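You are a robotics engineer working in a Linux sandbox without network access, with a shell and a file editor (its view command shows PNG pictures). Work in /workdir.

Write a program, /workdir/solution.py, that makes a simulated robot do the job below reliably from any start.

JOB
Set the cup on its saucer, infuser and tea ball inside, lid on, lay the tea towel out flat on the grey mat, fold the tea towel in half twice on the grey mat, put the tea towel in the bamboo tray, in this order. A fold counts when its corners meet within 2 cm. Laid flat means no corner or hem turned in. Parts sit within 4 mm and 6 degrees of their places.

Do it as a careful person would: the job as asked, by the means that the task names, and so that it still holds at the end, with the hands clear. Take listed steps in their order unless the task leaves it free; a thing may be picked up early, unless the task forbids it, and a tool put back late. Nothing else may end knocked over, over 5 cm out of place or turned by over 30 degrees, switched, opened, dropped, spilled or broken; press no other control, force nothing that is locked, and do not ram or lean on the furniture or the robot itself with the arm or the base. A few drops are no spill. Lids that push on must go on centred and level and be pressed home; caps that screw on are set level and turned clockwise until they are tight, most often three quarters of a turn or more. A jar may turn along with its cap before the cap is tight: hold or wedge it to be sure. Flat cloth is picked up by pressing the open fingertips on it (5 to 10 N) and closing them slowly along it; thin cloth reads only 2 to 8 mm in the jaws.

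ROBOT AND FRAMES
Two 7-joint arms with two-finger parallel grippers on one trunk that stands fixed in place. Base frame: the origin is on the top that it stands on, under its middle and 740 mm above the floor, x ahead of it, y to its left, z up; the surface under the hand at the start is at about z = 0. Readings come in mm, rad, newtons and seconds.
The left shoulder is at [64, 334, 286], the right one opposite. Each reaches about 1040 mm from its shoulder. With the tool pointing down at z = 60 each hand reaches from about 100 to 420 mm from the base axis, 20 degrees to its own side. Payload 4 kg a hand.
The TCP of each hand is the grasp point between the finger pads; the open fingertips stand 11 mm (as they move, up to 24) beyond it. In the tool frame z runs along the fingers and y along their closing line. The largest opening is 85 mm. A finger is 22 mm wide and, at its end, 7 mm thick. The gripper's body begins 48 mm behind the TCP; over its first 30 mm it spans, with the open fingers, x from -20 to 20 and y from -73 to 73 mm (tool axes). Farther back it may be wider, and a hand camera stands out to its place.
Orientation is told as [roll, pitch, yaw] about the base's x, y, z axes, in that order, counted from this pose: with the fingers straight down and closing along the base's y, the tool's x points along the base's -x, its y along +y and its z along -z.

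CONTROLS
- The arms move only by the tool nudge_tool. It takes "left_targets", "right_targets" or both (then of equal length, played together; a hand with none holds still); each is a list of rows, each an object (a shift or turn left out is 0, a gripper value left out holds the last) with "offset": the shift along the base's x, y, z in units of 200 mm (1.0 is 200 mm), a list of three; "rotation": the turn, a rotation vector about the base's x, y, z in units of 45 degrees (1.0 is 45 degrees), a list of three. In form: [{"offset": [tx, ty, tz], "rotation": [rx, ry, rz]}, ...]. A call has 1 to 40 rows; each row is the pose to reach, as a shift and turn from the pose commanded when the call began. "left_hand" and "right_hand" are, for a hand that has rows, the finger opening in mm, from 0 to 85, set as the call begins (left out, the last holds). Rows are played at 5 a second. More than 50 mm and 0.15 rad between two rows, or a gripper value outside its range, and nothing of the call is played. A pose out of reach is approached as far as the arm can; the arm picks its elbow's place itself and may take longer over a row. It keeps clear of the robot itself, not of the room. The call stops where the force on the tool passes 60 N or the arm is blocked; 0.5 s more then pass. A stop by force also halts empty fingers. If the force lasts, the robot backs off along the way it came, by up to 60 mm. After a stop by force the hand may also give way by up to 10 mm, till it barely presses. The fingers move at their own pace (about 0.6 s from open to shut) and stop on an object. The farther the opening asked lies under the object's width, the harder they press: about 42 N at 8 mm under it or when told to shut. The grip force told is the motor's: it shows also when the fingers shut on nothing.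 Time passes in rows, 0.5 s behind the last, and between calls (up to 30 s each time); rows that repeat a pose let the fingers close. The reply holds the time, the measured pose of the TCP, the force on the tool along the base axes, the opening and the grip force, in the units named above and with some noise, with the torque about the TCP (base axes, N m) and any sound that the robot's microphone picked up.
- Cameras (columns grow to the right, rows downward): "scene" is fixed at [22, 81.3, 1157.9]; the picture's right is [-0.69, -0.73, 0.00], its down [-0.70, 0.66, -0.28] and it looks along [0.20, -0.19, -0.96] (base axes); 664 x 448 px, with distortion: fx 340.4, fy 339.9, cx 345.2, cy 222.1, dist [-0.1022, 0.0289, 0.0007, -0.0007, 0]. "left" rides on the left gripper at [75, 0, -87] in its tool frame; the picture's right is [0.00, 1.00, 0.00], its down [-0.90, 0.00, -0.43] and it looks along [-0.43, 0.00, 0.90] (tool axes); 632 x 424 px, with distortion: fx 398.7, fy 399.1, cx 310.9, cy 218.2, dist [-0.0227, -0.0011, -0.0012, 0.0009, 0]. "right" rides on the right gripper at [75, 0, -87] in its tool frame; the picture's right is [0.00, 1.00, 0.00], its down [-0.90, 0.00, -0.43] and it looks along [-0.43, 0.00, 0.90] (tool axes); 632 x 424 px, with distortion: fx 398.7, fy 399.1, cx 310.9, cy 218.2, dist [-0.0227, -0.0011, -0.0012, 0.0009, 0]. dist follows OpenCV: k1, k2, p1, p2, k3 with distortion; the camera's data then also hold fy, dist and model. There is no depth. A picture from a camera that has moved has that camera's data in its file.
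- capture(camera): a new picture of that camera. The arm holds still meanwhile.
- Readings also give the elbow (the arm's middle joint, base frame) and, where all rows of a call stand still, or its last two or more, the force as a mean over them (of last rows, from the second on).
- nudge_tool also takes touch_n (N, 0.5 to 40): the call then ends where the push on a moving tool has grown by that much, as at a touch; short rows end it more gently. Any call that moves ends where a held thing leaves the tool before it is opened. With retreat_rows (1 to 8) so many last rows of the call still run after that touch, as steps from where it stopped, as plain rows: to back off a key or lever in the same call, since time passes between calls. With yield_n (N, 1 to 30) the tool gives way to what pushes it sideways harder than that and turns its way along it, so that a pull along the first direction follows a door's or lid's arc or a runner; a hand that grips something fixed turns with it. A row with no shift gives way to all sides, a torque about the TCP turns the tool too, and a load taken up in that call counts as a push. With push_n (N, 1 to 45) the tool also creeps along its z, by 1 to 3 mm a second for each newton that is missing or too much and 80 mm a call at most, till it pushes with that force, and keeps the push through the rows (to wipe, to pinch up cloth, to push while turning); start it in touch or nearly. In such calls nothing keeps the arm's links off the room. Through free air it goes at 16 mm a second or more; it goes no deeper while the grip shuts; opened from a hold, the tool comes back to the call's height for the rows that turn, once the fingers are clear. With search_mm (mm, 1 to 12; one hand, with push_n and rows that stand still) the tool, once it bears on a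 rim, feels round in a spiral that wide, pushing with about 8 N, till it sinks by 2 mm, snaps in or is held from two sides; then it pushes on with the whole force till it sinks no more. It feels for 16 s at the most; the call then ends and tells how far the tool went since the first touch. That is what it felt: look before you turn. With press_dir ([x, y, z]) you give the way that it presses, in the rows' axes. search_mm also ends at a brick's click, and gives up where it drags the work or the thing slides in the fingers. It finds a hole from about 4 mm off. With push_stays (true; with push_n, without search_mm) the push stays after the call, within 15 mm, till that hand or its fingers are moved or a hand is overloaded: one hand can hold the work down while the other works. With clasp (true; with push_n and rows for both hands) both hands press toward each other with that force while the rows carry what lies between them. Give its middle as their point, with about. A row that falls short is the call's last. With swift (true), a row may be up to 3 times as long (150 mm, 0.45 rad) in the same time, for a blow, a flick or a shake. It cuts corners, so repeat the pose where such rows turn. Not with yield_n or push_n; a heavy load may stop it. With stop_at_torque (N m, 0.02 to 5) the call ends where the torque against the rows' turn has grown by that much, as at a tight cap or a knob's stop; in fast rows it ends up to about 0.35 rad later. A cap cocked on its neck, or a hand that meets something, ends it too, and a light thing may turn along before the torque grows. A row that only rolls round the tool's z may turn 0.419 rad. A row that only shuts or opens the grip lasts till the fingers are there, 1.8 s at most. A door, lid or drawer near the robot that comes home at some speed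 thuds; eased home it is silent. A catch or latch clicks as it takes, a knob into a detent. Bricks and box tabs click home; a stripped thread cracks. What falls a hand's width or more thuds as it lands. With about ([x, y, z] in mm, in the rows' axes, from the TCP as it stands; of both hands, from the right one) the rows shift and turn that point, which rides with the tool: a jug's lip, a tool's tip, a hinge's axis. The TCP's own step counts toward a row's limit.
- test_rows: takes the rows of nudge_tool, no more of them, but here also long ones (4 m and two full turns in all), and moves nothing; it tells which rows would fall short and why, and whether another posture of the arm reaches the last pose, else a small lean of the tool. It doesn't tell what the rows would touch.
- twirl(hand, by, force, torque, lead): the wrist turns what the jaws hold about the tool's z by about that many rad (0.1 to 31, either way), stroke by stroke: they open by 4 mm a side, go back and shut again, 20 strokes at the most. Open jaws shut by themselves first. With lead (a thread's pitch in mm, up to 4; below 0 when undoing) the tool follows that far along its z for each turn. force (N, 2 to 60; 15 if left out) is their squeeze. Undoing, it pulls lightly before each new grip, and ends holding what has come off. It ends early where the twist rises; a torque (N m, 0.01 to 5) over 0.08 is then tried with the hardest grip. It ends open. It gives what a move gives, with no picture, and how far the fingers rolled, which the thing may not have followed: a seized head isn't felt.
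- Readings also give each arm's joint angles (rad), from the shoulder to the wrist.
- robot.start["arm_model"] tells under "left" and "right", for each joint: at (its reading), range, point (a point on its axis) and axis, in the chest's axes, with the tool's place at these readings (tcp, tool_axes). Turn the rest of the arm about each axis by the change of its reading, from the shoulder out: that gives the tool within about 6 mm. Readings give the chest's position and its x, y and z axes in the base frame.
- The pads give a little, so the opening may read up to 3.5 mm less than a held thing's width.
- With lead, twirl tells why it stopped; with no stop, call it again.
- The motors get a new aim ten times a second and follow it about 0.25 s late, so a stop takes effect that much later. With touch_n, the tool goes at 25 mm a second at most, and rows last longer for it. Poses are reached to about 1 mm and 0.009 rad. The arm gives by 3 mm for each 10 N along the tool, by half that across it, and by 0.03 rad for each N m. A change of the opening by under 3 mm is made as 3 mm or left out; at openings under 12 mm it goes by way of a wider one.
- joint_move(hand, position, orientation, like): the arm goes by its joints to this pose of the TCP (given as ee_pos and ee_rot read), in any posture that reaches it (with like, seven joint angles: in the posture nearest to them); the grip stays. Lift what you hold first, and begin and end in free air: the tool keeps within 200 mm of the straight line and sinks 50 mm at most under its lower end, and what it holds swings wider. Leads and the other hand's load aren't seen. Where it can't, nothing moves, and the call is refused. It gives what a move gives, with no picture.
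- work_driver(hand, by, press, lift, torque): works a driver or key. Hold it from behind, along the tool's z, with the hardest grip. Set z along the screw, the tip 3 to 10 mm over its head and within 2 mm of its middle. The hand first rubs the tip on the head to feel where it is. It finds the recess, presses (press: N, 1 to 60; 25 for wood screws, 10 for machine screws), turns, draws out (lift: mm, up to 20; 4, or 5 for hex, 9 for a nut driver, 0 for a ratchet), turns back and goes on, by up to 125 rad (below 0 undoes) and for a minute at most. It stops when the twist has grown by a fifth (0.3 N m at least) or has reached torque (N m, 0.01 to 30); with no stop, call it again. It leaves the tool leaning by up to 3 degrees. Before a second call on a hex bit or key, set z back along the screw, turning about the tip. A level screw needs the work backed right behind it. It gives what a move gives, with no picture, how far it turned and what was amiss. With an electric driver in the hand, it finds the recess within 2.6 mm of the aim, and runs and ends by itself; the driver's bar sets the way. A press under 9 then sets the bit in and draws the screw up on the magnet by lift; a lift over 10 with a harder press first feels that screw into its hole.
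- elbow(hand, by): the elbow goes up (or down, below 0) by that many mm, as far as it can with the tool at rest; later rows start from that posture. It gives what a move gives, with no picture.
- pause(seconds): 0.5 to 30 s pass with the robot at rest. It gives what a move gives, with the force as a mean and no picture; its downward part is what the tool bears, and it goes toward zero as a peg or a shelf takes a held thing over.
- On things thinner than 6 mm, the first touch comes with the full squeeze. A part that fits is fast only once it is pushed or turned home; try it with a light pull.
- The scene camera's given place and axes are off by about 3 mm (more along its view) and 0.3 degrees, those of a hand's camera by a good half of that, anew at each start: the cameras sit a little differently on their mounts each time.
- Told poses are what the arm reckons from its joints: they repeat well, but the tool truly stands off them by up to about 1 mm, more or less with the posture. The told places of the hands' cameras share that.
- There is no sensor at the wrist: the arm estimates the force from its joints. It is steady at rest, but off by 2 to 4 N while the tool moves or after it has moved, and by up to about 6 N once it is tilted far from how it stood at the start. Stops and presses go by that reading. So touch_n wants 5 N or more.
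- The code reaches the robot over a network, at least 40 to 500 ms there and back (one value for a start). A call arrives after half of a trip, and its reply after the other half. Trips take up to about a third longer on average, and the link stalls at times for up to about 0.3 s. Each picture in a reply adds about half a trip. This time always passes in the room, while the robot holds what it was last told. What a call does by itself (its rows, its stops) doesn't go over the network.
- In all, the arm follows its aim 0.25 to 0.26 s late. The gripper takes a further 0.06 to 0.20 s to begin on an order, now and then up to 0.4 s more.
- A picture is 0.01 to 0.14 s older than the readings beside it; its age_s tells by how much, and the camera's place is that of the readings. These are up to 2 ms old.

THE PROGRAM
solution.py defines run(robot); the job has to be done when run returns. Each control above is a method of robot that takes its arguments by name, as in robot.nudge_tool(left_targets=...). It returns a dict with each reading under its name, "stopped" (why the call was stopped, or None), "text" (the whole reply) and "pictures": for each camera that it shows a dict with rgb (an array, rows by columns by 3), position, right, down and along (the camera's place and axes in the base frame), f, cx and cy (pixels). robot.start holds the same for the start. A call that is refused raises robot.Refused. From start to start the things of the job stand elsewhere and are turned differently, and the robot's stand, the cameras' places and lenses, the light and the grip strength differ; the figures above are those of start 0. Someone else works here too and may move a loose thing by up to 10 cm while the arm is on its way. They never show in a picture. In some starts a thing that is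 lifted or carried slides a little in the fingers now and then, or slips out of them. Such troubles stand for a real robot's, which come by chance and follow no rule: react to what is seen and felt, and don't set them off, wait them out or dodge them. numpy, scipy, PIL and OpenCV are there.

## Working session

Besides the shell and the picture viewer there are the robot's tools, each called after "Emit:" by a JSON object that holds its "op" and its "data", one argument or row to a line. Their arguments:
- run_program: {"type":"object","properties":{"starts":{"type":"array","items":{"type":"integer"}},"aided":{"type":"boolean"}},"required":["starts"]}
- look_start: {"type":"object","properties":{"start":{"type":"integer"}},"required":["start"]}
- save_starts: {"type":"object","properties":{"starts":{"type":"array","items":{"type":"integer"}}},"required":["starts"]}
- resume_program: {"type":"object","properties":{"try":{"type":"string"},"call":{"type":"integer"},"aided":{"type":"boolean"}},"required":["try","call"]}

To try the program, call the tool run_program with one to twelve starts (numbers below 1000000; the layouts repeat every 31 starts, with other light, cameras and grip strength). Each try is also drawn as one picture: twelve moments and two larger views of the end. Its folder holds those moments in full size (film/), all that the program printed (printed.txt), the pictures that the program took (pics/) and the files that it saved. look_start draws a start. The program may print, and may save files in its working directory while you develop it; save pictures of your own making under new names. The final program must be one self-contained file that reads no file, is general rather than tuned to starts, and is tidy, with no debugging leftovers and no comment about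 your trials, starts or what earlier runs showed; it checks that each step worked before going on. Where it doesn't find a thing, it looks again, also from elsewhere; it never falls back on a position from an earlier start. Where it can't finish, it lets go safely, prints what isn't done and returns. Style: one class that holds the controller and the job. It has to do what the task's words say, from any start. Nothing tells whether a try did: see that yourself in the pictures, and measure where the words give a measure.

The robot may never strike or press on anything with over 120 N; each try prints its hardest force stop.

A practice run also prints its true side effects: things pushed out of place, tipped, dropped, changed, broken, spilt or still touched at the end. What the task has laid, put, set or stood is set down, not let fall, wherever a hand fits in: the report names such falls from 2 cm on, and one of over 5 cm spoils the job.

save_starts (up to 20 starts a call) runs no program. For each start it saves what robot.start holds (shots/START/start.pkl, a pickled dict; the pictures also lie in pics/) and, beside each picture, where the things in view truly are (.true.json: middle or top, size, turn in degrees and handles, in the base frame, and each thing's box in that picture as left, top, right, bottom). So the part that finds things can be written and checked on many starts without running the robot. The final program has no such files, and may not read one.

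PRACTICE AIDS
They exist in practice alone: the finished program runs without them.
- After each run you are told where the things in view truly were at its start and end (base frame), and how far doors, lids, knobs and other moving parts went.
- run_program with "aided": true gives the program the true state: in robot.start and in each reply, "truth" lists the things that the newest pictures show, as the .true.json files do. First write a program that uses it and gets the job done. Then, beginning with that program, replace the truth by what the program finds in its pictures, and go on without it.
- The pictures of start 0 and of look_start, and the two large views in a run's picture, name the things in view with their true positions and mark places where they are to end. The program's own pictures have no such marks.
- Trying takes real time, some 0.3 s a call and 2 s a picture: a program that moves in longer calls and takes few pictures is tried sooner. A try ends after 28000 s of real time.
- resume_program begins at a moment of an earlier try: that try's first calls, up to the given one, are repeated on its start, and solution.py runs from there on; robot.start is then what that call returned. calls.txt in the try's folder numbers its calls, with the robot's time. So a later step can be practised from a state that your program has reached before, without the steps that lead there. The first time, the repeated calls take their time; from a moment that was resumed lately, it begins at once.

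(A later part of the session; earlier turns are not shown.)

Emit:
{"op": "run_program", "data": {
  "starts": [500,501,502,503,504,505,506,507,508,509,510,511],
  "aided": false
}}

```text
start 500: the program ran to its end; ended at 466 s after 231 calls; force stops 0; side effects: none; picture: runs/143_start500/film.png
truly, at the start (base frame, mm): wooden saucer middle [97.0, -142.0, 8.0], turned 165.0 degrees; tall tea cup middle [191.0, 7.0, 39.0], turned 44.0 degrees; tea infuser middle [127.0, 74.0, 29.0], turned 44.0 degrees; tea ball middle [196.0, 139.0, 16.0], turned 44.0 degrees; tea cup lid middle [260.0, 73.0, 19.0], turned 44.0 degrees; tea towel middle [512.0, -586.0, 18.0], its own corners [[546.0, -692.0, 4.0], [526.0, -596.0, 1.0], [499.0, -438.0, 1.0], [518.0, -614.0, 33.0]], 21% lying open; grey mat top [300.0, -223.0, 0.0], turned 135.0 degrees; towel basket top [612.0, -324.0, 4.0], turned 136.0 degrees; black tray middle [192.0, 71.0, 7.0], turned 134.0 degrees; bamboo tray middle [612.0, -324.0, 14.0], turned 136.0 degrees
truly, at the end (base frame, mm): wooden saucer middle [97.0, -142.0, 8.0], turned 165.0 degrees; tall tea cup middle [98.0, -143.0, 40.0], turned 43.0 degrees; tea infuser middle [98.0, -143.0, 61.0], turned 44.0 degrees; tea cup lid middle [98.0, -142.0, 94.0], turned 44.0 degrees; tea towel middle [598.0, -323.0, 8.0], its own corners [[576.0, -211.0, 14.0], [577.0, -218.0, 8.0], [571.0, -218.0, 5.0], [572.0, -216.0, 14.0]], 26% lying open; grey mat top [300.0, -223.0, 0.0], turned 135.0 degrees; towel basket top [612.0, -324.0, 4.0], turned 136.0 degrees; black tray middle [192.0, 71.0, 7.0], turned 134.0 degrees; bamboo tray middle [612.0, -324.0, 14.0], turned 136.0 degrees
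The tea set is together.
The towel lies flat.
The corners lie about 12 mm apart.
The corners lie about 7 mm apart.
The towel is in the tray.

start 501: the program ran to its end; ended at 1199 s after 514 calls; force stops 0; side effects: none; picture: runs/143_start501/film.png
truly, at the start (base frame, mm): wooden saucer middle [135.0, -119.0, 8.0], turned 115.0 degrees; tall tea cup middle [181.0, 44.0, 39.0], turned 46.0 degrees; tea infuser middle [115.0, 108.0, 29.0], turned 46.0 degrees; tea ball middle [180.0, 176.0, 16.0], turned 46.0 degrees; tea cup lid middle [247.0, 113.0, 19.0], turned 46.0 degrees; tea towel middle [475.0, -642.0, 17.0], its own corners [[579.0, -726.0, 1.0], [470.0, -665.0, 1.0], [389.0, -542.0, 1.0], [386.0, -724.0, 1.0]], 32% lying open; grey mat top [300.0, -223.0, 0.0], turned 135.0 degrees; towel basket top [623.0, -352.0, 4.0], turned 133.0 degrees; black tray middle [180.0, 108.0, 7.0], turned 136.0 degrees
truly, at the end (base frame, mm): wooden saucer middle [135.0, -119.0, 8.0], turned 115.0 degrees; tall tea cup middle [135.0, -120.0, 40.0], turned 46.0 degrees; tea infuser middle [135.0, -120.0, 61.0], turned 50.0 degrees; tea cup lid middle [135.0, -121.0, 94.0], turned 46.0 degrees; tea towel middle [611.0, -350.0, 8.0], its own corners [[591.0, -239.0, 13.0], [591.0, -245.0, 6.0], [586.0, -245.0, 5.0], [593.0, -244.0, 20.0]], 26% lying open; grey mat top [300.0, -223.0, 0.0], turned 135.0 degrees; towel basket top [623.0, -352.0, 4.0], turned 133.0 degrees; black tray middle [180.0, 108.0, 7.0], turned 136.0 degrees; bamboo tray middle [623.0, -352.0, 14.0], turned 133.0 degrees
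The tea set is together.
The towel lies flat.
The corners lie about 25 mm apart.
Trying again: the corners do not meet.
Trying again: stopped in row 20 (right hand): the held thing left the tool; the commanded pose is now the measured one.
Trying again: stopped in row 3 (right hand): the held thing left the tool; the commanded pose is now the measured one.
Trying again: no second corner is in reach.
The towel lies flat.
The corners lie about 27 mm apart.
Trying again: the corners do not meet.
Trying again: stopped in row 17 (right hand): the held thing left the tool; the commanded pose is now the measured one.
The towel lies flat.
The corners lie about 14 mm apart.
The corners lie about 3 mm apart.
The towel is in the tray.

start 502: the program ran to its end; ended at 927 s after 408 calls; force stops 0; side effects: none; picture: runs/143_start502/film.png
truly, at the start (base frame, mm): wooden saucer middle [67.0, -125.0, 8.0], turned -6.0 degrees; tall tea cup middle [185.0, 30.0, 39.0], turned 49.0 degrees; tea infuser middle [115.0, 90.0, 29.0], turned 49.0 degrees; tea ball middle [178.0, 162.0, 16.0], turned 49.0 degrees; tea cup lid middle [247.0, 102.0, 19.0], turned 49.0 degrees; tea towel middle [524.0, -655.0, 26.0], its own corners [[540.0, -760.0, 10.0], [533.0, -655.0, 1.0], [520.0, -531.0, 1.0], [518.0, -690.0, 40.0]], 18% lying open; grey mat top [301.0, -223.0, 0.0], turned 135.0 degrees; towel basket top [626.0, -335.0, 4.0], turned 133.0 degrees; bamboo tray middle [626.0, -335.0, 14.0], turned 133.0 degrees
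truly, at the end (base frame, mm): wooden saucer middle [67.0, -125.0, 8.0], turned -6.0 degrees; tall tea cup middle [67.0, -125.0, 40.0], turned 49.0 degrees; tea infuser middle [67.0, -125.0, 61.0], turned 50.0 degrees; tea cup lid middle [67.0, -126.0, 94.0], turned 49.0 degrees; tea towel middle [615.0, -333.0, 8.0], its own corners [[584.0, -231.0, 5.0], [593.0, -228.0, 9.0], [590.0, -225.0, 7.0], [613.0, -223.0, 8.0]], 27% lying open; grey mat top [301.0, -223.0, 0.0], turned 135.0 degrees; towel basket top [626.0, -335.0, 4.0], turned 133.0 degrees; black tray middle [180.0, 93.0, 7.0], turned 139.0 degrees; bamboo tray middle [626.0, -335.0, 14.0], turned 133.0 degrees
The tea set is together.
The towel lies flat.
The corners lie about 26 mm apart.
Trying again: the corners do not meet.
The towel lies flat.
The corners lie about 28 mm apart.
The corners lie about 29 mm apart.
Not done: lay out, fold and put away the towel (it lies in the tray, but its corners may not meet).

start 503: the program ran to its end; ended at 460 s after 216 calls; force stops 0; side effects: none; picture: runs/143_start503/film.png
truly, at the start (base frame, mm): wooden saucer middle [73.0, -134.0, 8.0], turned -56.0 degrees; tall tea cup middle [213.0, 26.0, 39.0], turned 48.0 degrees; tea infuser middle [145.0, 87.0, 29.0], turned 48.0 degrees; tea ball middle [208.0, 158.0, 16.0], turned 48.0 degrees; tea cup lid middle [276.0, 97.0, 19.0], turned 48.0 degrees; tea towel middle [500.0, -614.0, 22.0], its own corners [[539.0, -705.0, 1.0], [477.0, -616.0, 1.0], [482.0, -472.0, 2.0], [453.0, -681.0, 22.0]], 19% lying open; grey mat top [300.0, -223.0, 0.0], turned 135.0 degrees; towel basket top [606.0, -327.0, 4.0], turned 138.0 degrees; bamboo tray middle [606.0, -327.0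, 14.0], turned 138.0 degrees; black tray middle [210.0, 89.0, 7.0], turned 138.0 degrees
truly, at the end (base frame, mm): wooden saucer middle [73.0, -135.0, 8.0], turned -56.0 degrees; tall tea cup middle [72.0, -135.0, 40.0], turned 48.0 degrees; tea cup lid middle [72.0, -135.0, 94.0], turned 48.0 degrees; tea towel middle [592.0, -329.0, 8.0], its own corners [[560.0, -224.0, 6.0], [564.0, -222.0, 13.0], [567.0, -218.0, 13.0], [570.0, -225.0, 8.0]], 26% lying open; grey mat top [300.0, -223.0, 0.0], turned 135.0 degrees; towel basket top [606.0, -327.0, 4.0], turned 138.0 degrees; black tray middle [210.0, 89.0, 7.0], turned 138.0 degrees; bamboo tray middle [606.0, -327.0, 14.0], turned 138.0 degrees
The tea set is together.
The towel lies flat.
The corners lie about 13 mm apart.
The corners lie about 6 mm apart.
The towel is in the tray.

start 504: the program ran to its end; ended at 45 s after 15 calls; force stops 0; side effects: none; picture: runs/143_start504/film.png
truly, at the start (base frame, mm): wooden saucer middle [105.0, -124.0, 8.0], turned 140.0 degrees; tall tea cup middle [158.0, 24.0, 39.0], turned 37.0 degrees; tea infuser middle [103.0, 97.0, 29.0], turned 37.0 degrees; tea ball middle [179.0, 154.0, 16.0], turned 37.0 degrees; tea cup lid middle [234.0, 81.0, 19.0], turned 37.0 degrees; tea towel middle [523.0, -594.0, 19.0], its own corners [[599.0, -714.0, 1.0], [497.0, -608.0, 1.0], [477.0, -455.0, 2.0], [502.0, -648.0, 23.0]], 21% lying open; grey mat top [300.0, -223.0, 0.0], turned 135.0 degrees; towel basket top [629.0, -343.0, 4.0], turned 136.0 degrees; black tray middle [167.0, 87.0, 7.0], turned 127.0 degrees
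truly, at the end (base frame, mm): wooden saucer middle [105.0, -124.0, 8.0], turned 140.0 degrees; tall tea cup middle [158.0, 24.0, 39.0], turned 37.0 degrees; tea infuser middle [103.0, 97.0, 29.0], turned 37.0 degrees; tea ball middle [179.0, 154.0, 16.0], turned 37.0 degrees; tea cup lid middle [234.0, 81.0, 19.0], turned 37.0 degrees; tea towel middle [523.0, -594.0, 19.0], its own corners [[599.0, -714.0, 1.0], [497.0, -608.0, 1.0], [477.0, -455.0, 2.0], [502.0, -648.0, 23.0]], 21% lying open; grey mat top [300.0, -223.0, 0.0], turned 135.0 degrees; towel basket top [629.0, -343.0, 4.0], turned 136.0 degrees; black tray middle [167.0, 87.0, 7.0], turned 127.0 degrees; bamboo tray middle [629.0, -343.0, 14.0], turned 136.0 degrees
Not done: put the tea set together; lay out, fold and put away the towel (the cup is not to be seen standing).

start 505: the program ran to its end; ended at 521 s after 222 calls; force stops 0; side effects: none; picture: runs/143_start505/film.png
truly, at the start (base frame, mm): wooden saucer middle [82.0, -120.0, 8.0], turned -179.0 degrees; tall tea cup middle [169.0, 15.0, 39.0], turned 46.0 degrees; tea infuser middle [103.0, 79.0, 29.0], turned 46.0 degrees; tea ball middle [169.0, 147.0, 16.0], turned 46.0 degrees; tea cup lid middle [235.0, 83.0, 19.0], turned 46.0 degrees; tea towel middle [512.0, -631.0, 20.0], its own corners [[523.0, -735.0, 1.0], [479.0, -658.0, 1.0], [503.0, -496.0, 1.0], [513.0, -653.0, 36.0]], 21% lying open; grey mat top [300.0, -223.0, 0.0], turned 135.0 degrees; towel basket top [596.0, -318.0, 4.0], turned 131.0 degrees; bamboo tray middle [596.0, -318.0, 14.0], turned 131.0 degrees
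truly, at the end (base frame, mm): wooden saucer middle [82.0, -120.0, 8.0], turned -179.0 degrees; tall tea cup middle [82.0, -120.0, 40.0], turned 46.0 degrees; tea cup lid middle [84.0, -120.0, 94.0], turned 46.0 degrees; tea towel middle [581.0, -319.0, 8.0], its own corners [[563.0, -211.0, 8.0], [570.0, -209.0, 12.0], [568.0, -206.0, 9.0], [569.0, -210.0, 8.0]], 26% lying open; grey mat top [300.0, -223.0, 0.0], turned 135.0 degrees; towel basket top [596.0, -318.0, 4.0], turned 131.0 degrees; black tray middle [168.0, 78.0, 7.0], turned 136.0 degrees; bamboo tray middle [596.0, -318.0, 14.0], turned 131.0 degrees
The tea set is together.
The towel lies flat.
The corners lie about 12 mm apart.
The corners lie about 11 mm apart.
The towel is in the tray.

start 506: the program ran to its end; ended at 490 s after 226 calls; force stops 0; side effects: none; picture: runs/143_start506/film.png
truly, at the start (base frame, mm): wooden saucer middle [89.0, -119.0, 8.0], turned -100.0 degrees; tall tea cup middle [209.0, 31.0, 39.0], turned 59.0 degrees; tea infuser middle [131.0, 78.0, 29.0], turned 59.0 degrees; tea ball middle [179.0, 159.0, 16.0], turned 59.0 degrees; tea cup lid middle [258.0, 112.0, 19.0], turned 59.0 degrees; tea towel middle [581.0, -656.0, 18.0], its own corners [[640.0, -762.0, 1.0], [571.0, -669.0, 1.0], [521.0, -505.0, 1.0], [599.0, -690.0, 46.0]], 21% lying open; grey mat top [300.0, -223.0, 0.0], turned 135.0 degrees; towel basket top [621.0, -339.0, 4.0], turned 136.0 degrees; black tray middle [194.0, 92.0, 7.0], turned 149.0 degrees
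truly, at the end (base frame, mm): wooden saucer middle [89.0, -119.0, 8.0], turned -100.0 degrees; tea cup lid middle [89.0, -120.0, 94.0], turned 59.0 degrees; tea towel middle [605.0, -337.0, 8.0], its own corners [[575.0, -231.0, 7.0], [580.0, -229.0, 11.0], [580.0, -226.0, 9.0], [582.0, -232.0, 8.0]], 26% lying open; grey mat top [300.0, -223.0, 0.0], turned 135.0 degrees; towel basket top [621.0, -339.0, 4.0], turned 136.0 degrees; black tray middle [194.0, 92.0, 7.0], turned 149.0 degrees; bamboo tray middle [621.0, -339.0, 14.0], turned 136.0 degrees
Trying again: stopped in row 5 (left hand): the held thing left the tool; the commanded pose is now the measured one.
The tea set is together.
The towel lies flat.
The corners lie about 12 mm apart.
The corners lie about 4 mm apart.
The towel is in the tray.

start 507: the program ran to its end; ended at 1023 s after 452 calls; force stops 0; side effects: none; picture: runs/143_start507/film.png
truly, at the start (base frame, mm): wooden saucer middle [98.0, -115.0, 8.0], turned -167.0 degrees; tall tea cup middle [165.0, 36.0, 39.0], turned 34.0 degrees; tea infuser middle [113.0, 112.0, 29.0], turned 34.0 degrees; tea ball middle [192.0, 166.0, 16.0], turned 34.0 degrees; tea cup lid middle [244.0, 89.0, 19.0], turned 34.0 degrees; tea towel middle [516.0, -648.0, 22.0], its own corners [[621.0, -726.0, 14.0], [526.0, -642.0, 1.0], [460.0, -527.0, 1.0], [509.0, -675.0, 39.0]], 22% lying open; grey mat top [300.0, -223.0, 0.0], turned 135.0 degrees; towel basket top [640.0, -361.0, 4.0], turned 133.0 degrees; black tray middle [177.0, 99.0, 7.0], turned 124.0 degrees; bamboo tray middle [640.0, -361.0, 14.0], turned 133.0 degrees
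truly, at the end (base frame, mm): wooden saucer middle [98.0, -115.0, 8.0], turned -167.0 degrees; tall tea cup middle [97.0, -116.0, 40.0], turned 35.0 degrees; tea infuser middle [97.0, -116.0, 61.0], turned 34.0 degrees; tea cup lid middle [98.0, -115.0, 94.0], turned 34.0 degrees; tea towel middle [290.0, -184.0, 4.0], its own corners [[225.0, 1.0, 1.0], [487.0, -96.0, 13.0], [354.0, -386.0, 11.0], [185.0, -257.0, 14.0]], 86% lying open; grey mat top [300.0, -223.0, 0.0], turned 135.0 degrees; towel basket top [640.0, -361.0, 4.0], turned 133.0 degrees; black tray middle [177.0, 99.0, 7.0], turned 124.0 degrees; bamboo tray middle [640.0, -361.0, 14.0], turned 133.0 degrees
The tea set is together.
The towel lies flat.
The corners lie about 24 mm apart.
Trying again: the corners do not meet.
Trying again: stopped in row 3 (right hand): the held thing left the tool; the commanded pose is now the measured one.
Trying again: no second corner is in reach.
Trying again: no second corner is in reach.
Not done: lay out, fold and put away the towel (the towel does not lie flat).

start 508: the program ran to its end; ended at 685 s after 271 calls; force stops 0; side effects: none; picture: runs/143_start508/film.png
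truly, at the start (base frame, mm): wooden saucer middle [120.0, -109.0, 8.0], turned 180.0 degrees; tall tea cup middle [193.0, 30.0, 39.0], turned 42.0 degrees; tea infuser middle [131.0, 99.0, 29.0], turned 42.0 degrees; tea ball middle [202.0, 162.0, 16.0], turned 42.0 degrees; tea cup lid middle [264.0, 94.0, 19.0], turned 42.0 degrees; tea towel middle [511.0, -603.0, 18.0], its own corners [[577.0, -720.0, 1.0], [515.0, -625.0, 1.0], [523.0, -476.0, 1.0], [602.0, -557.0, 3.0]], 25% lying open; grey mat top [300.0, -223.0, 0.0], turned 135.0 degrees; towel basket top [615.0, -347.0, 4.0], turned 135.0 degrees; black tray middle [196.0, 94.0, 7.0], turned 132.0 degrees
truly, at the end (base frame, mm): wooden saucer middle [120.0, -109.0, 8.0], turned 180.0 degrees; tall tea cup middle [120.0, -110.0, 40.0], turned 42.0 degrees; tea cup lid middle [121.0, -111.0, 94.0], turned 42.0 degrees; tea towel middle [603.0, -347.0, 8.0], its own corners [[581.0, -236.0, 11.0], [583.0, -240.0, 8.0], [578.0, -241.0, 7.0], [581.0, -238.0, 13.0]], 26% lying open; grey mat top [300.0, -223.0, 0.0], turned 135.0 degrees; towel basket top [615.0, -347.0, 4.0], turned 135.0 degrees; black tray middle [196.0, 94.0, 7.0], turned 132.0 degrees; bamboo tray middle [615.0, -347.0, 14.0], turned 135.0 degrees
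The tea set is together.
The towel lies flat.
The corners lie about 11 mm apart.
The corners lie about 5 mm apart.
The towel is in the tray.

start 509: the program ran to its end; ended at 670 s after 289 calls; force stops 0; side effects: none; picture: runs/143_start509/film.png
truly, at the start (base frame, mm): wooden saucer middle [78.0, -138.0, 8.0], turned -87.0 degrees; tall tea cup middle [176.0, 10.0, 39.0], turned 41.0 degrees; tea infuser middle [116.0, 79.0, 29.0], turned 41.0 degrees; tea ball middle [188.0, 141.0, 16.0], turned 41.0 degrees; tea cup lid middle [248.0, 72.0, 19.0], turned 41.0 degrees; tea towel middle [516.0, -663.0, 18.0], its own corners [[605.0, -746.0, 1.0], [495.0, -689.0, 1.0], [435.0, -530.0, 1.0], [533.0, -695.0, 40.0]], 20% lying open; grey mat top [300.0, -223.0, 0.0], turned 135.0 degrees; towel basket top [615.0, -347.0, 4.0], turned 135.0 degrees; bamboo tray middle [615.0, -347.0, 14.0], turned 135.0 degrees
truly, at the end (base frame, mm): wooden saucer middle [78.0, -138.0, 8.0], turned -87.0 degrees; tall tea cup middle [77.0, -139.0, 40.0], turned 41.0 degrees; tea cup lid middle [78.0, -139.0, 94.0], turned 41.0 degrees; tea towel middle [599.0, -345.0, 9.0], its own corners [[571.0, -241.0, 5.0], [582.0, -257.0, 14.0], [578.0, -234.0, 5.0], [579.0, -238.0, 5.0]], 25% lying open; grey mat top [300.0, -223.0, 0.0], turned 135.0 degrees; towel basket top [616.0, -347.0, 4.0], turned 135.0 degrees; bamboo tray middle [616.0, -347.0, 14.0], turned 135.0 degrees; black tray middle [181.0, 73.0, 7.0], turned 131.0 degrees
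The tea set is together.
The towel lies flat.
The corners lie about 11 mm apart.
The corners lie about 4 mm apart.
The towel is in the tray.

start 510: the program ran to its end; ended at 475 s after 213 calls; force stops 0; side effects: none; picture: runs/143_start510/film.png
truly, at the start (base frame, mm): wooden saucer middle [84.0, -143.0, 8.0], turned 170.0 degrees; tall tea cup middle [173.0, 40.0, 39.0], turned 45.0 degrees; tea infuser middle [108.0, 105.0, 29.0], turned 45.0 degrees; tea ball middle [176.0, 172.0, 16.0], turned 45.0 degrees; tea cup lid middle [241.0, 107.0, 19.0], turned 45.0 degrees; tea towel middle [516.0, -639.0, 16.0], its own corners [[584.0, -740.0, 1.0], [527.0, -654.0, 1.0], [444.0, -512.0, 1.0], [581.0, -571.0, 1.0]], 24% lying open; grey mat top [300.0, -223.0, 0.0], turned 135.0 degrees; towel basket top [615.0, -347.0, 4.0], turned 135.0 degrees; black tray middle [174.0, 103.0, 7.0], turned 135.0 degrees; bamboo tray middle [615.0, -347.0, 14.0], turned 135.0 degrees
truly, at the end (base frame, mm): wooden saucer middle [84.0, -143.0, 8.0], turned 170.0 degrees; tall tea cup middle [83.0, -144.0, 40.0], turned 45.0 degrees; tea cup lid middle [84.0, -143.0, 94.0], turned 44.0 degrees; tea towel middle [601.0, -350.0, 8.0], its own corners [[582.0, -240.0, 12.0], [582.0, -244.0, 6.0], [573.0, -243.0, 5.0], [584.0, -242.0, 13.0]], 26% lying open; grey mat top [300.0, -223.0, 0.0], turned 135.0 degrees; towel basket top [615.0, -347.0, 4.0], turned 135.0 degrees; black tray middle [174.0, 103.0, 7.0], turned 135.0 degrees; bamboo tray middle [615.0, -347.0, 14.0], turned 135.0 degrees
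The tea set is together.
The towel lies flat.
The corners lie about 11 mm apart.
The corners lie about 5 mm apart.
The towel is in the tray.

start 511: the program ran to its end; ended at 530 s after 254 calls; force stops 0; side effects: none; picture: runs/143_start511/film.png
truly, at the start (base frame, mm): wooden saucer middle [115.0, -112.0, 8.0], turned 29.0 degrees; tall tea cup middle [182.0, 23.0, 39.0], turned 44.0 degrees; tea infuser middle [118.0, 89.0, 29.0], turned 44.0 degrees; tea ball middle [187.0, 155.0, 16.0], turned 44.0 degrees; tea cup lid middle [250.0, 89.0, 19.0], turned 44.0 degrees; tea towel middle [480.0, -566.0, 25.0], its own corners [[539.0, -680.0, 1.0], [490.0, -581.0, 1.0], [450.0, -434.0, 1.0], [402.0, -579.0, 50.0]], 19% lying open; grey mat top [300.0, -223.0, 0.0], turned 135.0 degrees; towel basket top [642.0, -355.0, 4.0], turned 137.0 degrees; bamboo tray middle [642.0, -355.0, 14.0], turned 137.0 degrees
truly, at the end (base frame, mm): wooden saucer middle [115.0, -112.0, 8.0], turned 29.0 degrees; tall tea cup middle [114.0, -112.0, 40.0], turned 44.0 degrees; tea infuser middle [114.0, -112.0, 61.0], turned 44.0 degrees; tea cup lid middle [113.0, -111.0, 94.0], turned 44.0 degrees; tea towel middle [624.0, -355.0, 8.0], its own corners [[595.0, -247.0, 13.0], [599.0, -250.0, 10.0], [592.0, -250.0, 5.0], [594.0, -253.0, 23.0]], 26% lying open; grey mat top [300.0, -223.0, 0.0], turned 135.0 degrees; towel basket top [642.0, -355.0, 4.0], turned 137.0 degrees; black tray middle [183.0, 86.0, 7.0], turned 134.0 degrees; bamboo tray middle [642.0, -355.0, 14.0], turned 137.0 degrees
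The tea set is together.
Trying again: the towel is not in the fingers.
Trying again: the towel is not in the fingers.
The towel lies flat.
The corners lie about 18 mm apart.
The corners lie about 4 mm apart.
The towel is in the tray.
```

```bash
cp /workdir/solution.py /workdir/dev/old/sol143.py; mkdir -p /workdir/dev/old/143; cp /workdir/dev/p_*.py /workdir/dev/old/143/; cd /workdir/runs/143_start504; cat calls.txt | cut -c1-200; ls pics; cat /workdir/dev/p_see.py; sed -n 1,82p /workdir/dev/p_tea.py
```

```text
1 4.7 s nudge_tool
2 4.7 s capture
3 7.3 s nudge_tool
4 7.4 s capture
5 10.5 s nudge_tool
6 10.6 s capture
7 18.2 s nudge_tool
8 18.3 s capture
9 25.5 s nudge_tool
10 25.6 s capture
11 32.0 s nudge_tool
12 32.0 s capture
13 38.0 s nudge_tool
14 38.1 s capture
15 45.3 s nudge_tool
000_left.json
000_left.png
000_right.json
000_right.png
000_scene.json
000_scene.png
002_left.json
002_left.png
005_right.json
005_right.png
007_left.json
007_left.png
010_left.json
010_left.png
013_left.json
013_left.png
016_left.json
016_left.png
019_left.json
019_left.png

    # --------------------------------------------------------------- seeing things

    def likeness(self, tones, hue):
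        """How well tones fit a hue, however deep or pale it shows, from 0 to 1."""
        depth = np.hypot(*hue)
        if depth == 0:
            return np.exp(-(tones[..., :2] ** 2).sum(-1) / 0.11 ** 2)
        along, aside = tones[..., :2] @ hue / depth, self.cross(tones, np.array(hue)) / depth
        return np.clip(2 * along / depth - 0.3, 0, 1) * np.exp(-(aside / 0.11) ** 2)

    def find_rectangle(self, pictures, likeness, size, top):
        """The block of that size whose border best fits a likeness of tones, or None."""
        scale, band, votes = 2.5, 12, 0.0
        for picture in pictures:
            tones, seen, origin = self.top_view(picture, "tones", WORK + top * UP, 720, scale)
            votes = votes + seen * (likeness(tones) - 0.5)
        votes = np.clip(votes, -0.5, 0.5).astype(np.float32)
        reach = int((np.hypot(*size) / 2 + band) / scale)
        x, y = np.meshgrid(*[np.arange(-reach, reach + 1) * scale] * 2)

        def match(yaw):
            beyond = self.outside(self.block([0, 0], yaw, np.array(size) / 2, 14, top), np.stack([x, y, 0 * x], -1))
            kernel = -np.clip(beyond / scale, -1, 1) * (np.abs(beyond) < band)
            _, score, _, place = cv2.minMaxLoc(cv2.filter2D(votes, -1, 2 * kernel / np.abs(kernel).sum(),
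                                                            borderType=cv2.BORDER_CONSTANT))
            return score, yaw, place

        yaw = max(map(match, range(0, 90 if size[0] == size[1] else 180, 5)))[1]
        score, yaw, place = max(map(match, yaw + np.arange(-3, 3.1, 0.5)))
        return self.block(origin[:2] + scale * np.array(place), yaw, np.array(size) / 2, 14, top) if score > 0.3 else None

    def find_tray(self, pictures):
        return self.find_rectangle(pictures, lambda tones: self.likeness(tones, BAMBOO), (240, 240), 28)

    def outline_match(self, picture, part, places, blur):
        """How well a part's outlines show in the picture, for each place [x, y, z of its top, tilt].

        The tilt, in radians, is about the picture's right; blur is how far off an edge may be, in mm.
        """
        ways = np.array([self.heading(angle) for angle in np.arange(0, 360, 7.5)])
        middle, points, normals = places[:, :3].mean(0), [], []
        for radius, height, rounding in part["edges"]:
            ring = radius * ways + (height - part["height"]) * UP
            normal = np.cross(np.cross(UP, ways), picture["position"] - middle - ring)
            normal /= np.linalg.norm(normal, axis=1, keepdims=True)
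            points.append(ring + rounding * normal)
            normals.append(np.sign(rounding) * normal)
        points, normals = np.concatenate(points), np.concatenate(normals)
        points = places[:, None, :3] + points + places[:, 3, None, None] * np.cross(picture["right"], points)
        inner, outer = (self.sample(picture["tones"], self.project(picture, points + side * blur * normals))
                        for side in (-1, 1))
        step = (inner - outer) @ np.r_[2 * self.unit(np.array(part["hue"])), part["bright"]]
        seen = self.sample(picture["seen"], self.project(picture, points))
        return (seen * self.likeness(inner, part["hue"]) * np.tanh(np.maximum(step, 0) / 0.4)).mean(1)

    def see_part(self, picture, name, near, reach, loose=False):
        """Where a part of the tea set shows within reach of a place of its foot: (foot, tilt, match).

        Only a loose part, one in the fingers, may be tilted.
        """
        part = PARTS[name]
        x, y = (axis.ravel() for axis in np.meshgrid(*[np.arange(-reach, reach + 1, 2 + reach / 150)] * 2))
        places = np.r_[near + part["height"] * UP, 0] + np.c_[x, y, 0 * x, 0 * x]
        chunks = np.array_split(places, 1 + len(places) // 2000)
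        best = places[np.argmax(np.concatenate([self.outline_match(picture, part, chunk, 2.2) for chunk in chunks]))]
        ray = best[:3] - picture["position"]
        pixel = np.linalg.norm(ray) / picture["f"]
        places = best + self.random.normal(size=(500, 4)) * [1.5, 1.5, 1.5, 0.04 * loose]
        places[:, :3] += self.random.normal(size=(500, 1)) * 4 * self.unit(ray)
        for blur in np.geomspace(2.0, 1.2 * pixel, 9):
            match = self.outline_match(picture, part, places, blur)
            elite = places[np.argsort(match)[-50:]]
            best = elite.mean(0)
            places = best + self.random.normal(size=(300, 50)) @ (elite - best) * 1.15 / np.sqrt(50)
        turned = np.cross(picture["right"], UP) * best[3]
        return best[:3] - part["height"] * (UP + turned), np.degrees(best[3]), match.max()

    def on_stack(self, name):
        return name in self.feet and self.feet[name][2] > TRAY_FLOOR

    def spot_part(self, picture, name, near, reach, least):
        """The foot of a standing part, if it shows at least that well. A part on the stack keeps its height."""
        foot, _, match = self.see_part(picture, name, near, reach)
        if match < least:
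            return None
        floor = near[2] if self.on_stack(name) else TRAY_FLOOR * (self.outside(self.tea_tray, foot) < 0)
        ray = foot + PARTS[name]["edges"][0][1] * UP - picture["position"]
        return foot + ray * (floor - foot[2]) / ray[2]

    # ---------------------------------------------------------- finding the things

    def survey_table(self):
        """Look over the table, from other places if need be, for the mat and the two trays."""
        pictures = []
        for shift in ELSEWHERE:
            pictures += [self.look(hand, point + shift, *view) for hand, point, *view in VIEWS]
            self.mat = self.find_rectangle(pictures, lambda tones: self.likeness(tones, GREY), (860, 540), 0)
            self.tea_tray = self.find_rectangle(pictures, lambda tones: np.clip(-0.6 - 2 * tones[..., 2], 0, 1), (200, 200), 14)
            self.tray = self.find_tray(pictures)
            if self.mat and self.tea_tray and self.tray:
                return
        raise Trouble("the mat and the trays are not all to be seen")

    def find_parts(self):
        """Find the saucer and the parts that are not on it yet, looking round the tea tray for as long as one is missing."""
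        missing = [name for name in PARTS if not self.on_stack(name)]
        for shift in (*ELSEWHERE, [200, -200, 0]):
            middle = self.tea_tray["centre"] + [-40, -70, 0] + shift
            picture = self.look("left", middle, 165, 440)
            for name in missing[:]:
                least = 0.2 if name == "saucer" else 0.4
                foot = self.spot_part(picture, name, middle + TRAY_FLOOR * UP, 270, least)
                if foot is not None:
                    self.note_place(name, foot)
                    missing.remove(name)
            if not missing:
                return
        raise Trouble(f"the {missing[0]} is not to be seen standing")

    def note_place(self, name, foot):
        """Keep where a part stands; the saucer and what is stacked on it move together."""
        stack = ["saucer", *filter(self.on_stack, ORDER)]
        if name in stack and name in self.feet:
            shift = (foot - self.feet[name]) * [1, 1, 0]
            self.feet.update({other: self.feet[other] + shift for other in stack})
        else:
            self.feet[name] = foot

    def plan_site(self):
        """Choose where the towel is to lie: at the mat's far edge, midway between the tea set and the bamboo tray."""
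        self.across = self.heading(self.mat["yaw"])
        self.across *= np.sign(self.across @ (self.tray["centre"] - self.tea_tray["centre"]))
        self.along = np.cross(UP, self.across)
        far = self.mat["centre"] + (self.mat["half"][1] - LONG / 2 - 16) * self.along
        x, y = np.meshgrid(*[np.linspace(-1, 1, 25)] * 2)
        cloth = far + np.c_[x.ravel(), y.ravel()] * [SHORT / 2, LONG / 2] @ [self.across, self.along]
        shift = max(range(-200, 201, 4), key=lambda shift: min(
            self.outside(thing, cloth + shift * self.across).min() for thing in self.obstacles()))
        self.site = far + shift * self.across
        self.edge = LONG / 2 + 16 + 20

    # ------------------------------------------------------------------ the tea set

    def grasp_pose(self, name):
        """The left hand's pose on a part, as upright as reach allows and clear of all else there and at the saucer."""
        part, others, choices = PARTS[name], self.obstacles(name), []
        height, width = part["grip"]
        for yaw, pitch in product(range(120, 226, 15), range(10, 31, 2)):
            lift = (height + 11 * np.sin(np.radians(pitch))) * UP
            poses = [self.make_pose("left", foot + lift, yaw, pitch) for foot in (self.feet[name], self.seat(name))]
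            room = min(self.clearance(poses[0], width + 20, [thing for thing in others if thing is not self.tea_tray]),
                       self.clearance(poses[1], width + 20, self.fixtures), 12)
            if all(self.in_reach("left", pose) and self.twist("left", pose) < 320 for pose in poses):
                choices.append((pitch + abs(yaw - 165) / 10 - 2 * room, poses[0]))
        if not choices:
            raise Trouble(f"the {name} is out of reach")
        return min(choices, key=lambda choice: choice[0])[1]

    def seat(self, name):
        """Where a part's foot belongs."""
        base, height, _ = PARTS[name]["seat"]
        return self.feet[base] + height * UP

    def way_over(self, goal, name, hang):
        """Waypoints that keep the left hand, and a part whose foot hangs that far under it, low but clear."""
        start, others = self.pose("left"), self.obstacles(name)
        path = np.linspace(start, goal, 3 + int(self.gap(start, goal) / 25))
        berth = min(150, *np.hypot(*path[[0, -1], :2].T))
        path[:, :2] *= np.maximum(berth / np.hypot(*path[:, :2].T), 1)[:, None]
        for pose in path:
            under = [thing["top"] for thing in others[len(self.fixtures):]
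                     if self.outside(thing, pose[:3]) < PARTS[name]["radius"] + 55]
            pose[2] = max(under, default=0) + hang + 12
        path[-1] = goal
        path[:-1, 2] = np.maximum(path[:-1, 2], path[1:, 2])
        return [self.raised("left", path[0, 2]), *path[1:]]

    def pick_up(self, name):
        """Grip a part, after a last look from just above it. Returns its foot's place from the fingertips."""
        part = PARTS[name]
        height, width = part["grip"]
        for _ in range(4):
            grasp, expected = self.grasp_pose(name), self.feet[name]
            hover = self.shifted(grasp, (part["height"] + 28 - height) * UP)
            travel = max(145, hover[2]) * UP
            self.go({"left": [self.raised("left", travel[2]), self.shifted(hover, travel - hover[2] * UP), hover]},
                    opening=width + 20)
            foot = self.spot_part(self.capture("left"), name, expected, 30, 0.25)
            if foot is None:
                del self.feet[name]
                self.find_parts()
                continue
            self.feet[name] = foot
            if self.gap(foot, expected) > 10:
                continue
            grasp, hover = (self.shifted(pose, foot - expected) for pose in (grasp, hover))
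            self.go({"left": self.shifted(hover, -15 * UP)}, rigid=True)
            self.move({"left": grasp}, step=8, rigid=True, touch_n=6)
            if self.pose("left")[2] < grasp[2] + 3:
                self.grip(["left"], 0, hold=1)
                if abs(self.width("left") - width) < 4.5:
                    self.holding.add("left")
                    return foot - self.pose("left")[:3]
            self.release(name)
        raise Trouble(f"the {name} cannot be gripped")

    def release(self, name):
        self.grip(["left"], PARTS[name]["grip"][1] + 18)
        self.holding.discard("left")
        self.move({"left": self.shifted(self.pose("left"), 45 * UP)})

    def line_up(self, name, offset):
        """See the held part and its base in one picture; returns the hand's pose that seats it, and the new offset."""
        base, height, _ = PARTS[name]["seat"]
        if abs(self.width("left") - PARTS[name]["grip"][1]) > 5:
            raise Trouble(f"the {name} slipped out")
        picture, pose = self.capture("left"), self.pose("left")
        target, _, match = self.see_part(picture, base, self.feet[base], 25)
        if match < 0.1:
            raise Trouble(f"the {base} is not where it was")
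        foot, tilt, match = self.see_part(picture, name, pose[:3] + offset, 10, name in ("cup", "infuser"))
        if match < 0.12:
```

View /workdir/runs/143_start504/film.png

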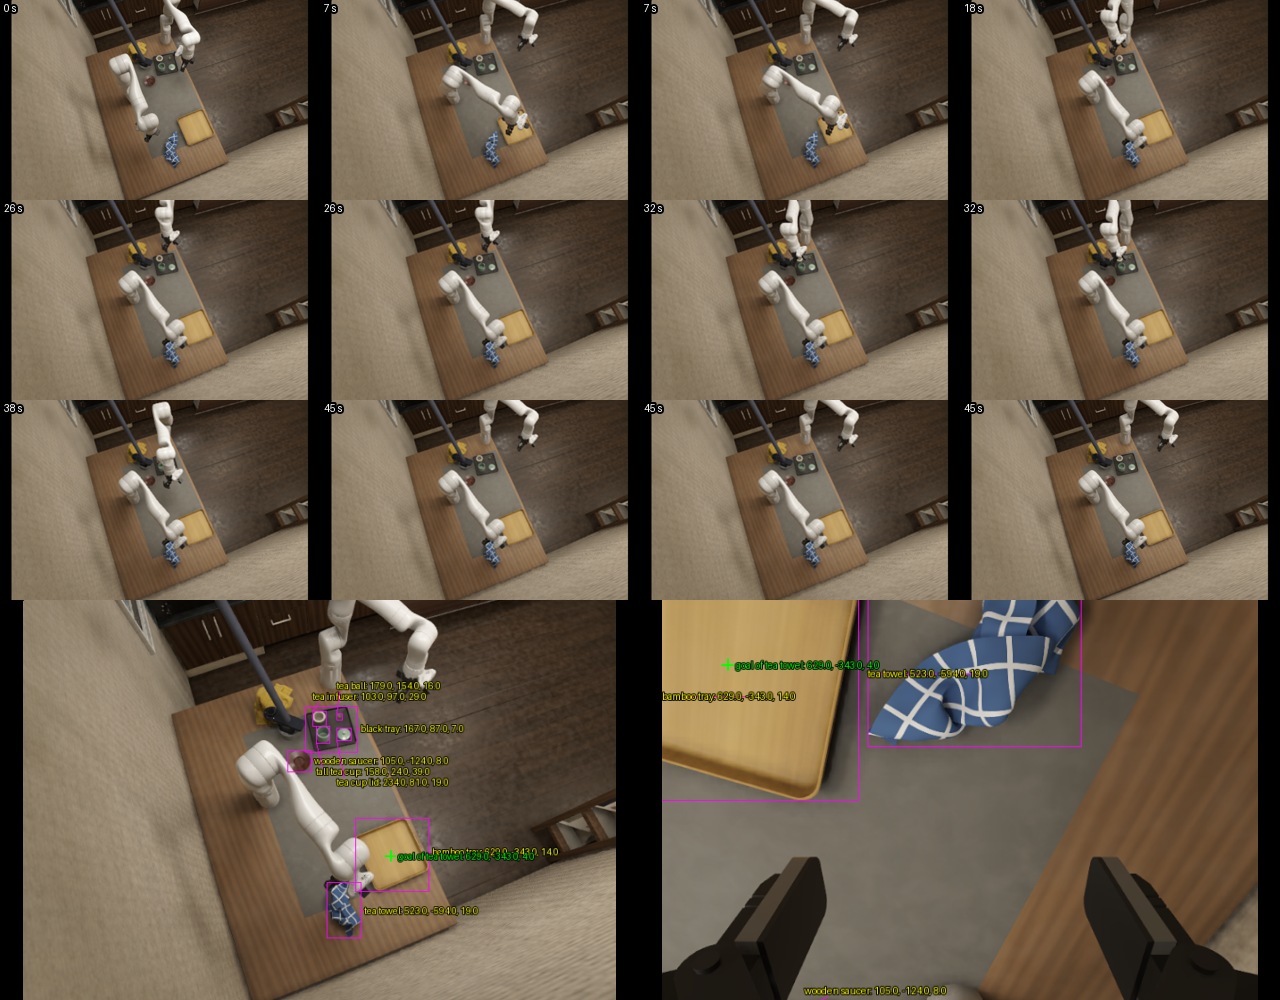

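```bash
cd /workdir; stat -c '%y %n' runs/143_start5*/film.png runs/143_start500/solution.py runs/143_start504/pics/002_left.png runs/143_start501/calls.txt| cut -c12-19,36-; sed -n '/------ cameras/,$p' dev/p_geom.py; cat dev/st1.py | head -20; cat runs/143_start504/pics/010_left.json; ls shots | wc -l
```

```text
00:00:00 runs/143_start500/film.png
00:00:00 runs/143_start501/film.png
00:00:00 runs/143_start502/film.png
00:00:00 runs/143_start503/film.png
00:00:00 runs/143_start504/film.png
00:00:00 runs/143_start505/film.png
00:00:00 runs/143_start506/film.png
00:00:00 runs/143_start507/film.png
00:00:00 runs/143_start508/film.png
00:00:00 runs/143_start509/film.png
00:00:00 runs/143_start510/film.png
00:00:00 runs/143_start511/film.png
09:16:53 runs/143_start500/solution.py
00:00:00 runs/143_start504/pics/002_left.png
00:00:00 runs/143_start501/calls.txt
    # ------------------------------------------------------------------- cameras

    def capture(self, camera):
        """A new picture, with a mask of what it shows of the room: all but the fingers."""
        picture = dict(self.command("capture", camera=camera)["pictures"][camera])
        picture["seen"] = np.pad(np.ones(np.array(picture["rgb"].shape[:2]) - 4, np.float32), 2)
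        if camera in HANDS:
            pose, inner = self.pose(camera), self.width(camera) / 2 - 1
            tips = -13 * (self.width(camera) / OPEN) ** 3 + 2
            finger = np.array([[x, y, z] for x in (-13, 13)
                               for y, z in ((inner, tips), (inner + 11, tips), (inner, -65), (inner + 55, -65))])
            for side in (1, -1):
                outline = self.project(picture, pose[:3] + (finger * [1, side, 1]) @ self.axes(pose).T)
                cv2.fillConvexPoly(picture["seen"], cv2.convexHull(outline.astype(np.int32)), 0)
        red, green, blue = cv2.split(np.log(cv2.GaussianBlur(picture["rgb"].astype(np.float32), (0, 0), 0.7) + 8))
        picture["tones"] = cv2.merge([red - green, blue - green, green])
        if camera not in self.grey:
            tones, seen, _ = self.top_view(picture, "tones", WORK, 180, 3)
            self.grey[camera] = np.median(tones[seen], 0)
        picture["grey"] = self.grey[camera]
        picture["tones"] -= picture["grey"]
        return picture

    @staticmethod
    def project(picture, points):
        """Pixel places of points of the base frame."""
        ray = points - picture["position"]
        depth = np.maximum(ray @ picture["along"], 1e-3)
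        x = np.clip(ray @ picture["right"] / depth, -1.5, 1.5)
        y = np.clip(ray @ picture["down"] / depth, -1.5, 1.5)
        k1, k2, p1, p2, k3 = picture.get("dist", np.zeros(5))
        r2 = x * x + y * y
        radial = 1 + r2 * (k1 + r2 * (k2 + r2 * k3))
        column = picture["f"] * (x * radial + 2 * p1 * x * y + p2 * (r2 + 2 * x * x)) + picture["cx"]
        row = picture.get("fy", picture["f"]) * (y * radial + p1 * (r2 + 2 * y * y) + 2 * p2 * x * y) + picture["cy"]
        return np.stack([column, row], -1)

    @staticmethod
    def sample(image, places):
        places = places.astype(np.float32)
        return cv2.remap(image, places[..., 0], places[..., 1], cv2.INTER_LINEAR)

    def top_view(self, picture, layer, centre, half, scale=1.0):
        """The level plane through centre, as seen from above, and which part of it the picture shows.

        Returns the image, the mask and the place of the image's first pixel; columns run along x
        and rows along y, scale mm each.
        """
        origin = np.asarray(centre, float) - [half, half, 0]
        count = int(2 * half / scale)
        x, y = np.meshgrid(*[np.arange(0, count + 4, 4) * scale] * 2)
        coarse = self.project(picture, origin + np.stack([x, y, 0 * x], -1)).astype(np.float32)
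        pixels = self.sample(coarse, np.stack(np.meshgrid(*[np.arange(count) / 4] * 2), -1))
        return self.sample(picture[layer], pixels), self.sample(picture["seen"], pixels) > 0.5, origin

    def view_pose(self, hand, point, yaw, distance, pitch):
        """A pose from which the point shows in the middle of the picture's unhidden part."""
        pose = self.make_pose(hand, point, yaw, pitch)
        sight = self.unit(CAMERA_AXIS + [0.06, 0.0, 0.03])
        for _ in range(8):
            pose[:3] = point - self.axes(pose) @ (CAMERA_PLACE + distance * sight)
            pose = self.eased(hand, pose)
        return pose

    def look(self, hand, point, yaw, distance, pitch=-12):
        """A picture of the point from one hand, while the other hand waits or keeps its hold."""
        goals = {hand: self.view_pose(hand, point, yaw, distance, pitch)}
        if OTHER[hand] not in self.holding:
            goals[OTHER[hand]] = self.rest_pose(OTHER[hand])
        if min(self.pose(free)[2] for free in goals) < 150:
            self.move({free: self.way_up(free) for free in goals})
        self.move(goals, opening=OPEN)
        return self.capture(hand)
import re,glob,sys,numpy as np,pickle,cv2
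src=open('/workdir/solution.py').read().split('import time, os')[0]; exec(src)
S=TeaService.__new__(TeaService); S.across=S.heading(-45); S.along=S.heading(45)
def cases(runs):
    for d in sorted(sum([glob.glob(f'/workdir/runs/{r}_start*') for r in runs],[])):
        try: L=open(d+'/log.txt').read().split('\n')
        except: continue
        k=None
        for l in L:
            m=re.match(r' +seen (\d+)',l)
            if m: k=int(m.group(1))
            m=re.match(r' +TRUE (fold_again|lay_in_tray) spread (\d+)',l)
            if m:
                g=glob.glob(f'{d}/v{k:02d}_*.pkl')
                if g: yield d[-12:].lstrip('s/'),m.group(1),int(m.group(2)),pickle.load(open(g[0],'rb'))
if __name__=='__main__':
    ims=[]
    for name,who,sp,p in cases(sys.argv[2:]):
        if who!=sys.argv[1]: continue
        h=10 if who=='fold_again' else 14
{"position": [201.3, -5.1, 434.4], "right": [-0.2576, -0.9662, -0.0041], "down": [-0.9402, 0.2497, 0.2316], "along": [-0.2228, 0.0635, -0.9728], "f": 398.7, "cx": 310.9, "cy": 218.2, "fy": 399.1, "dist": [-0.0227, -0.0011, -0.0012, 0.0009, 0], "model": "radial", "age_s": 0.103}31
```

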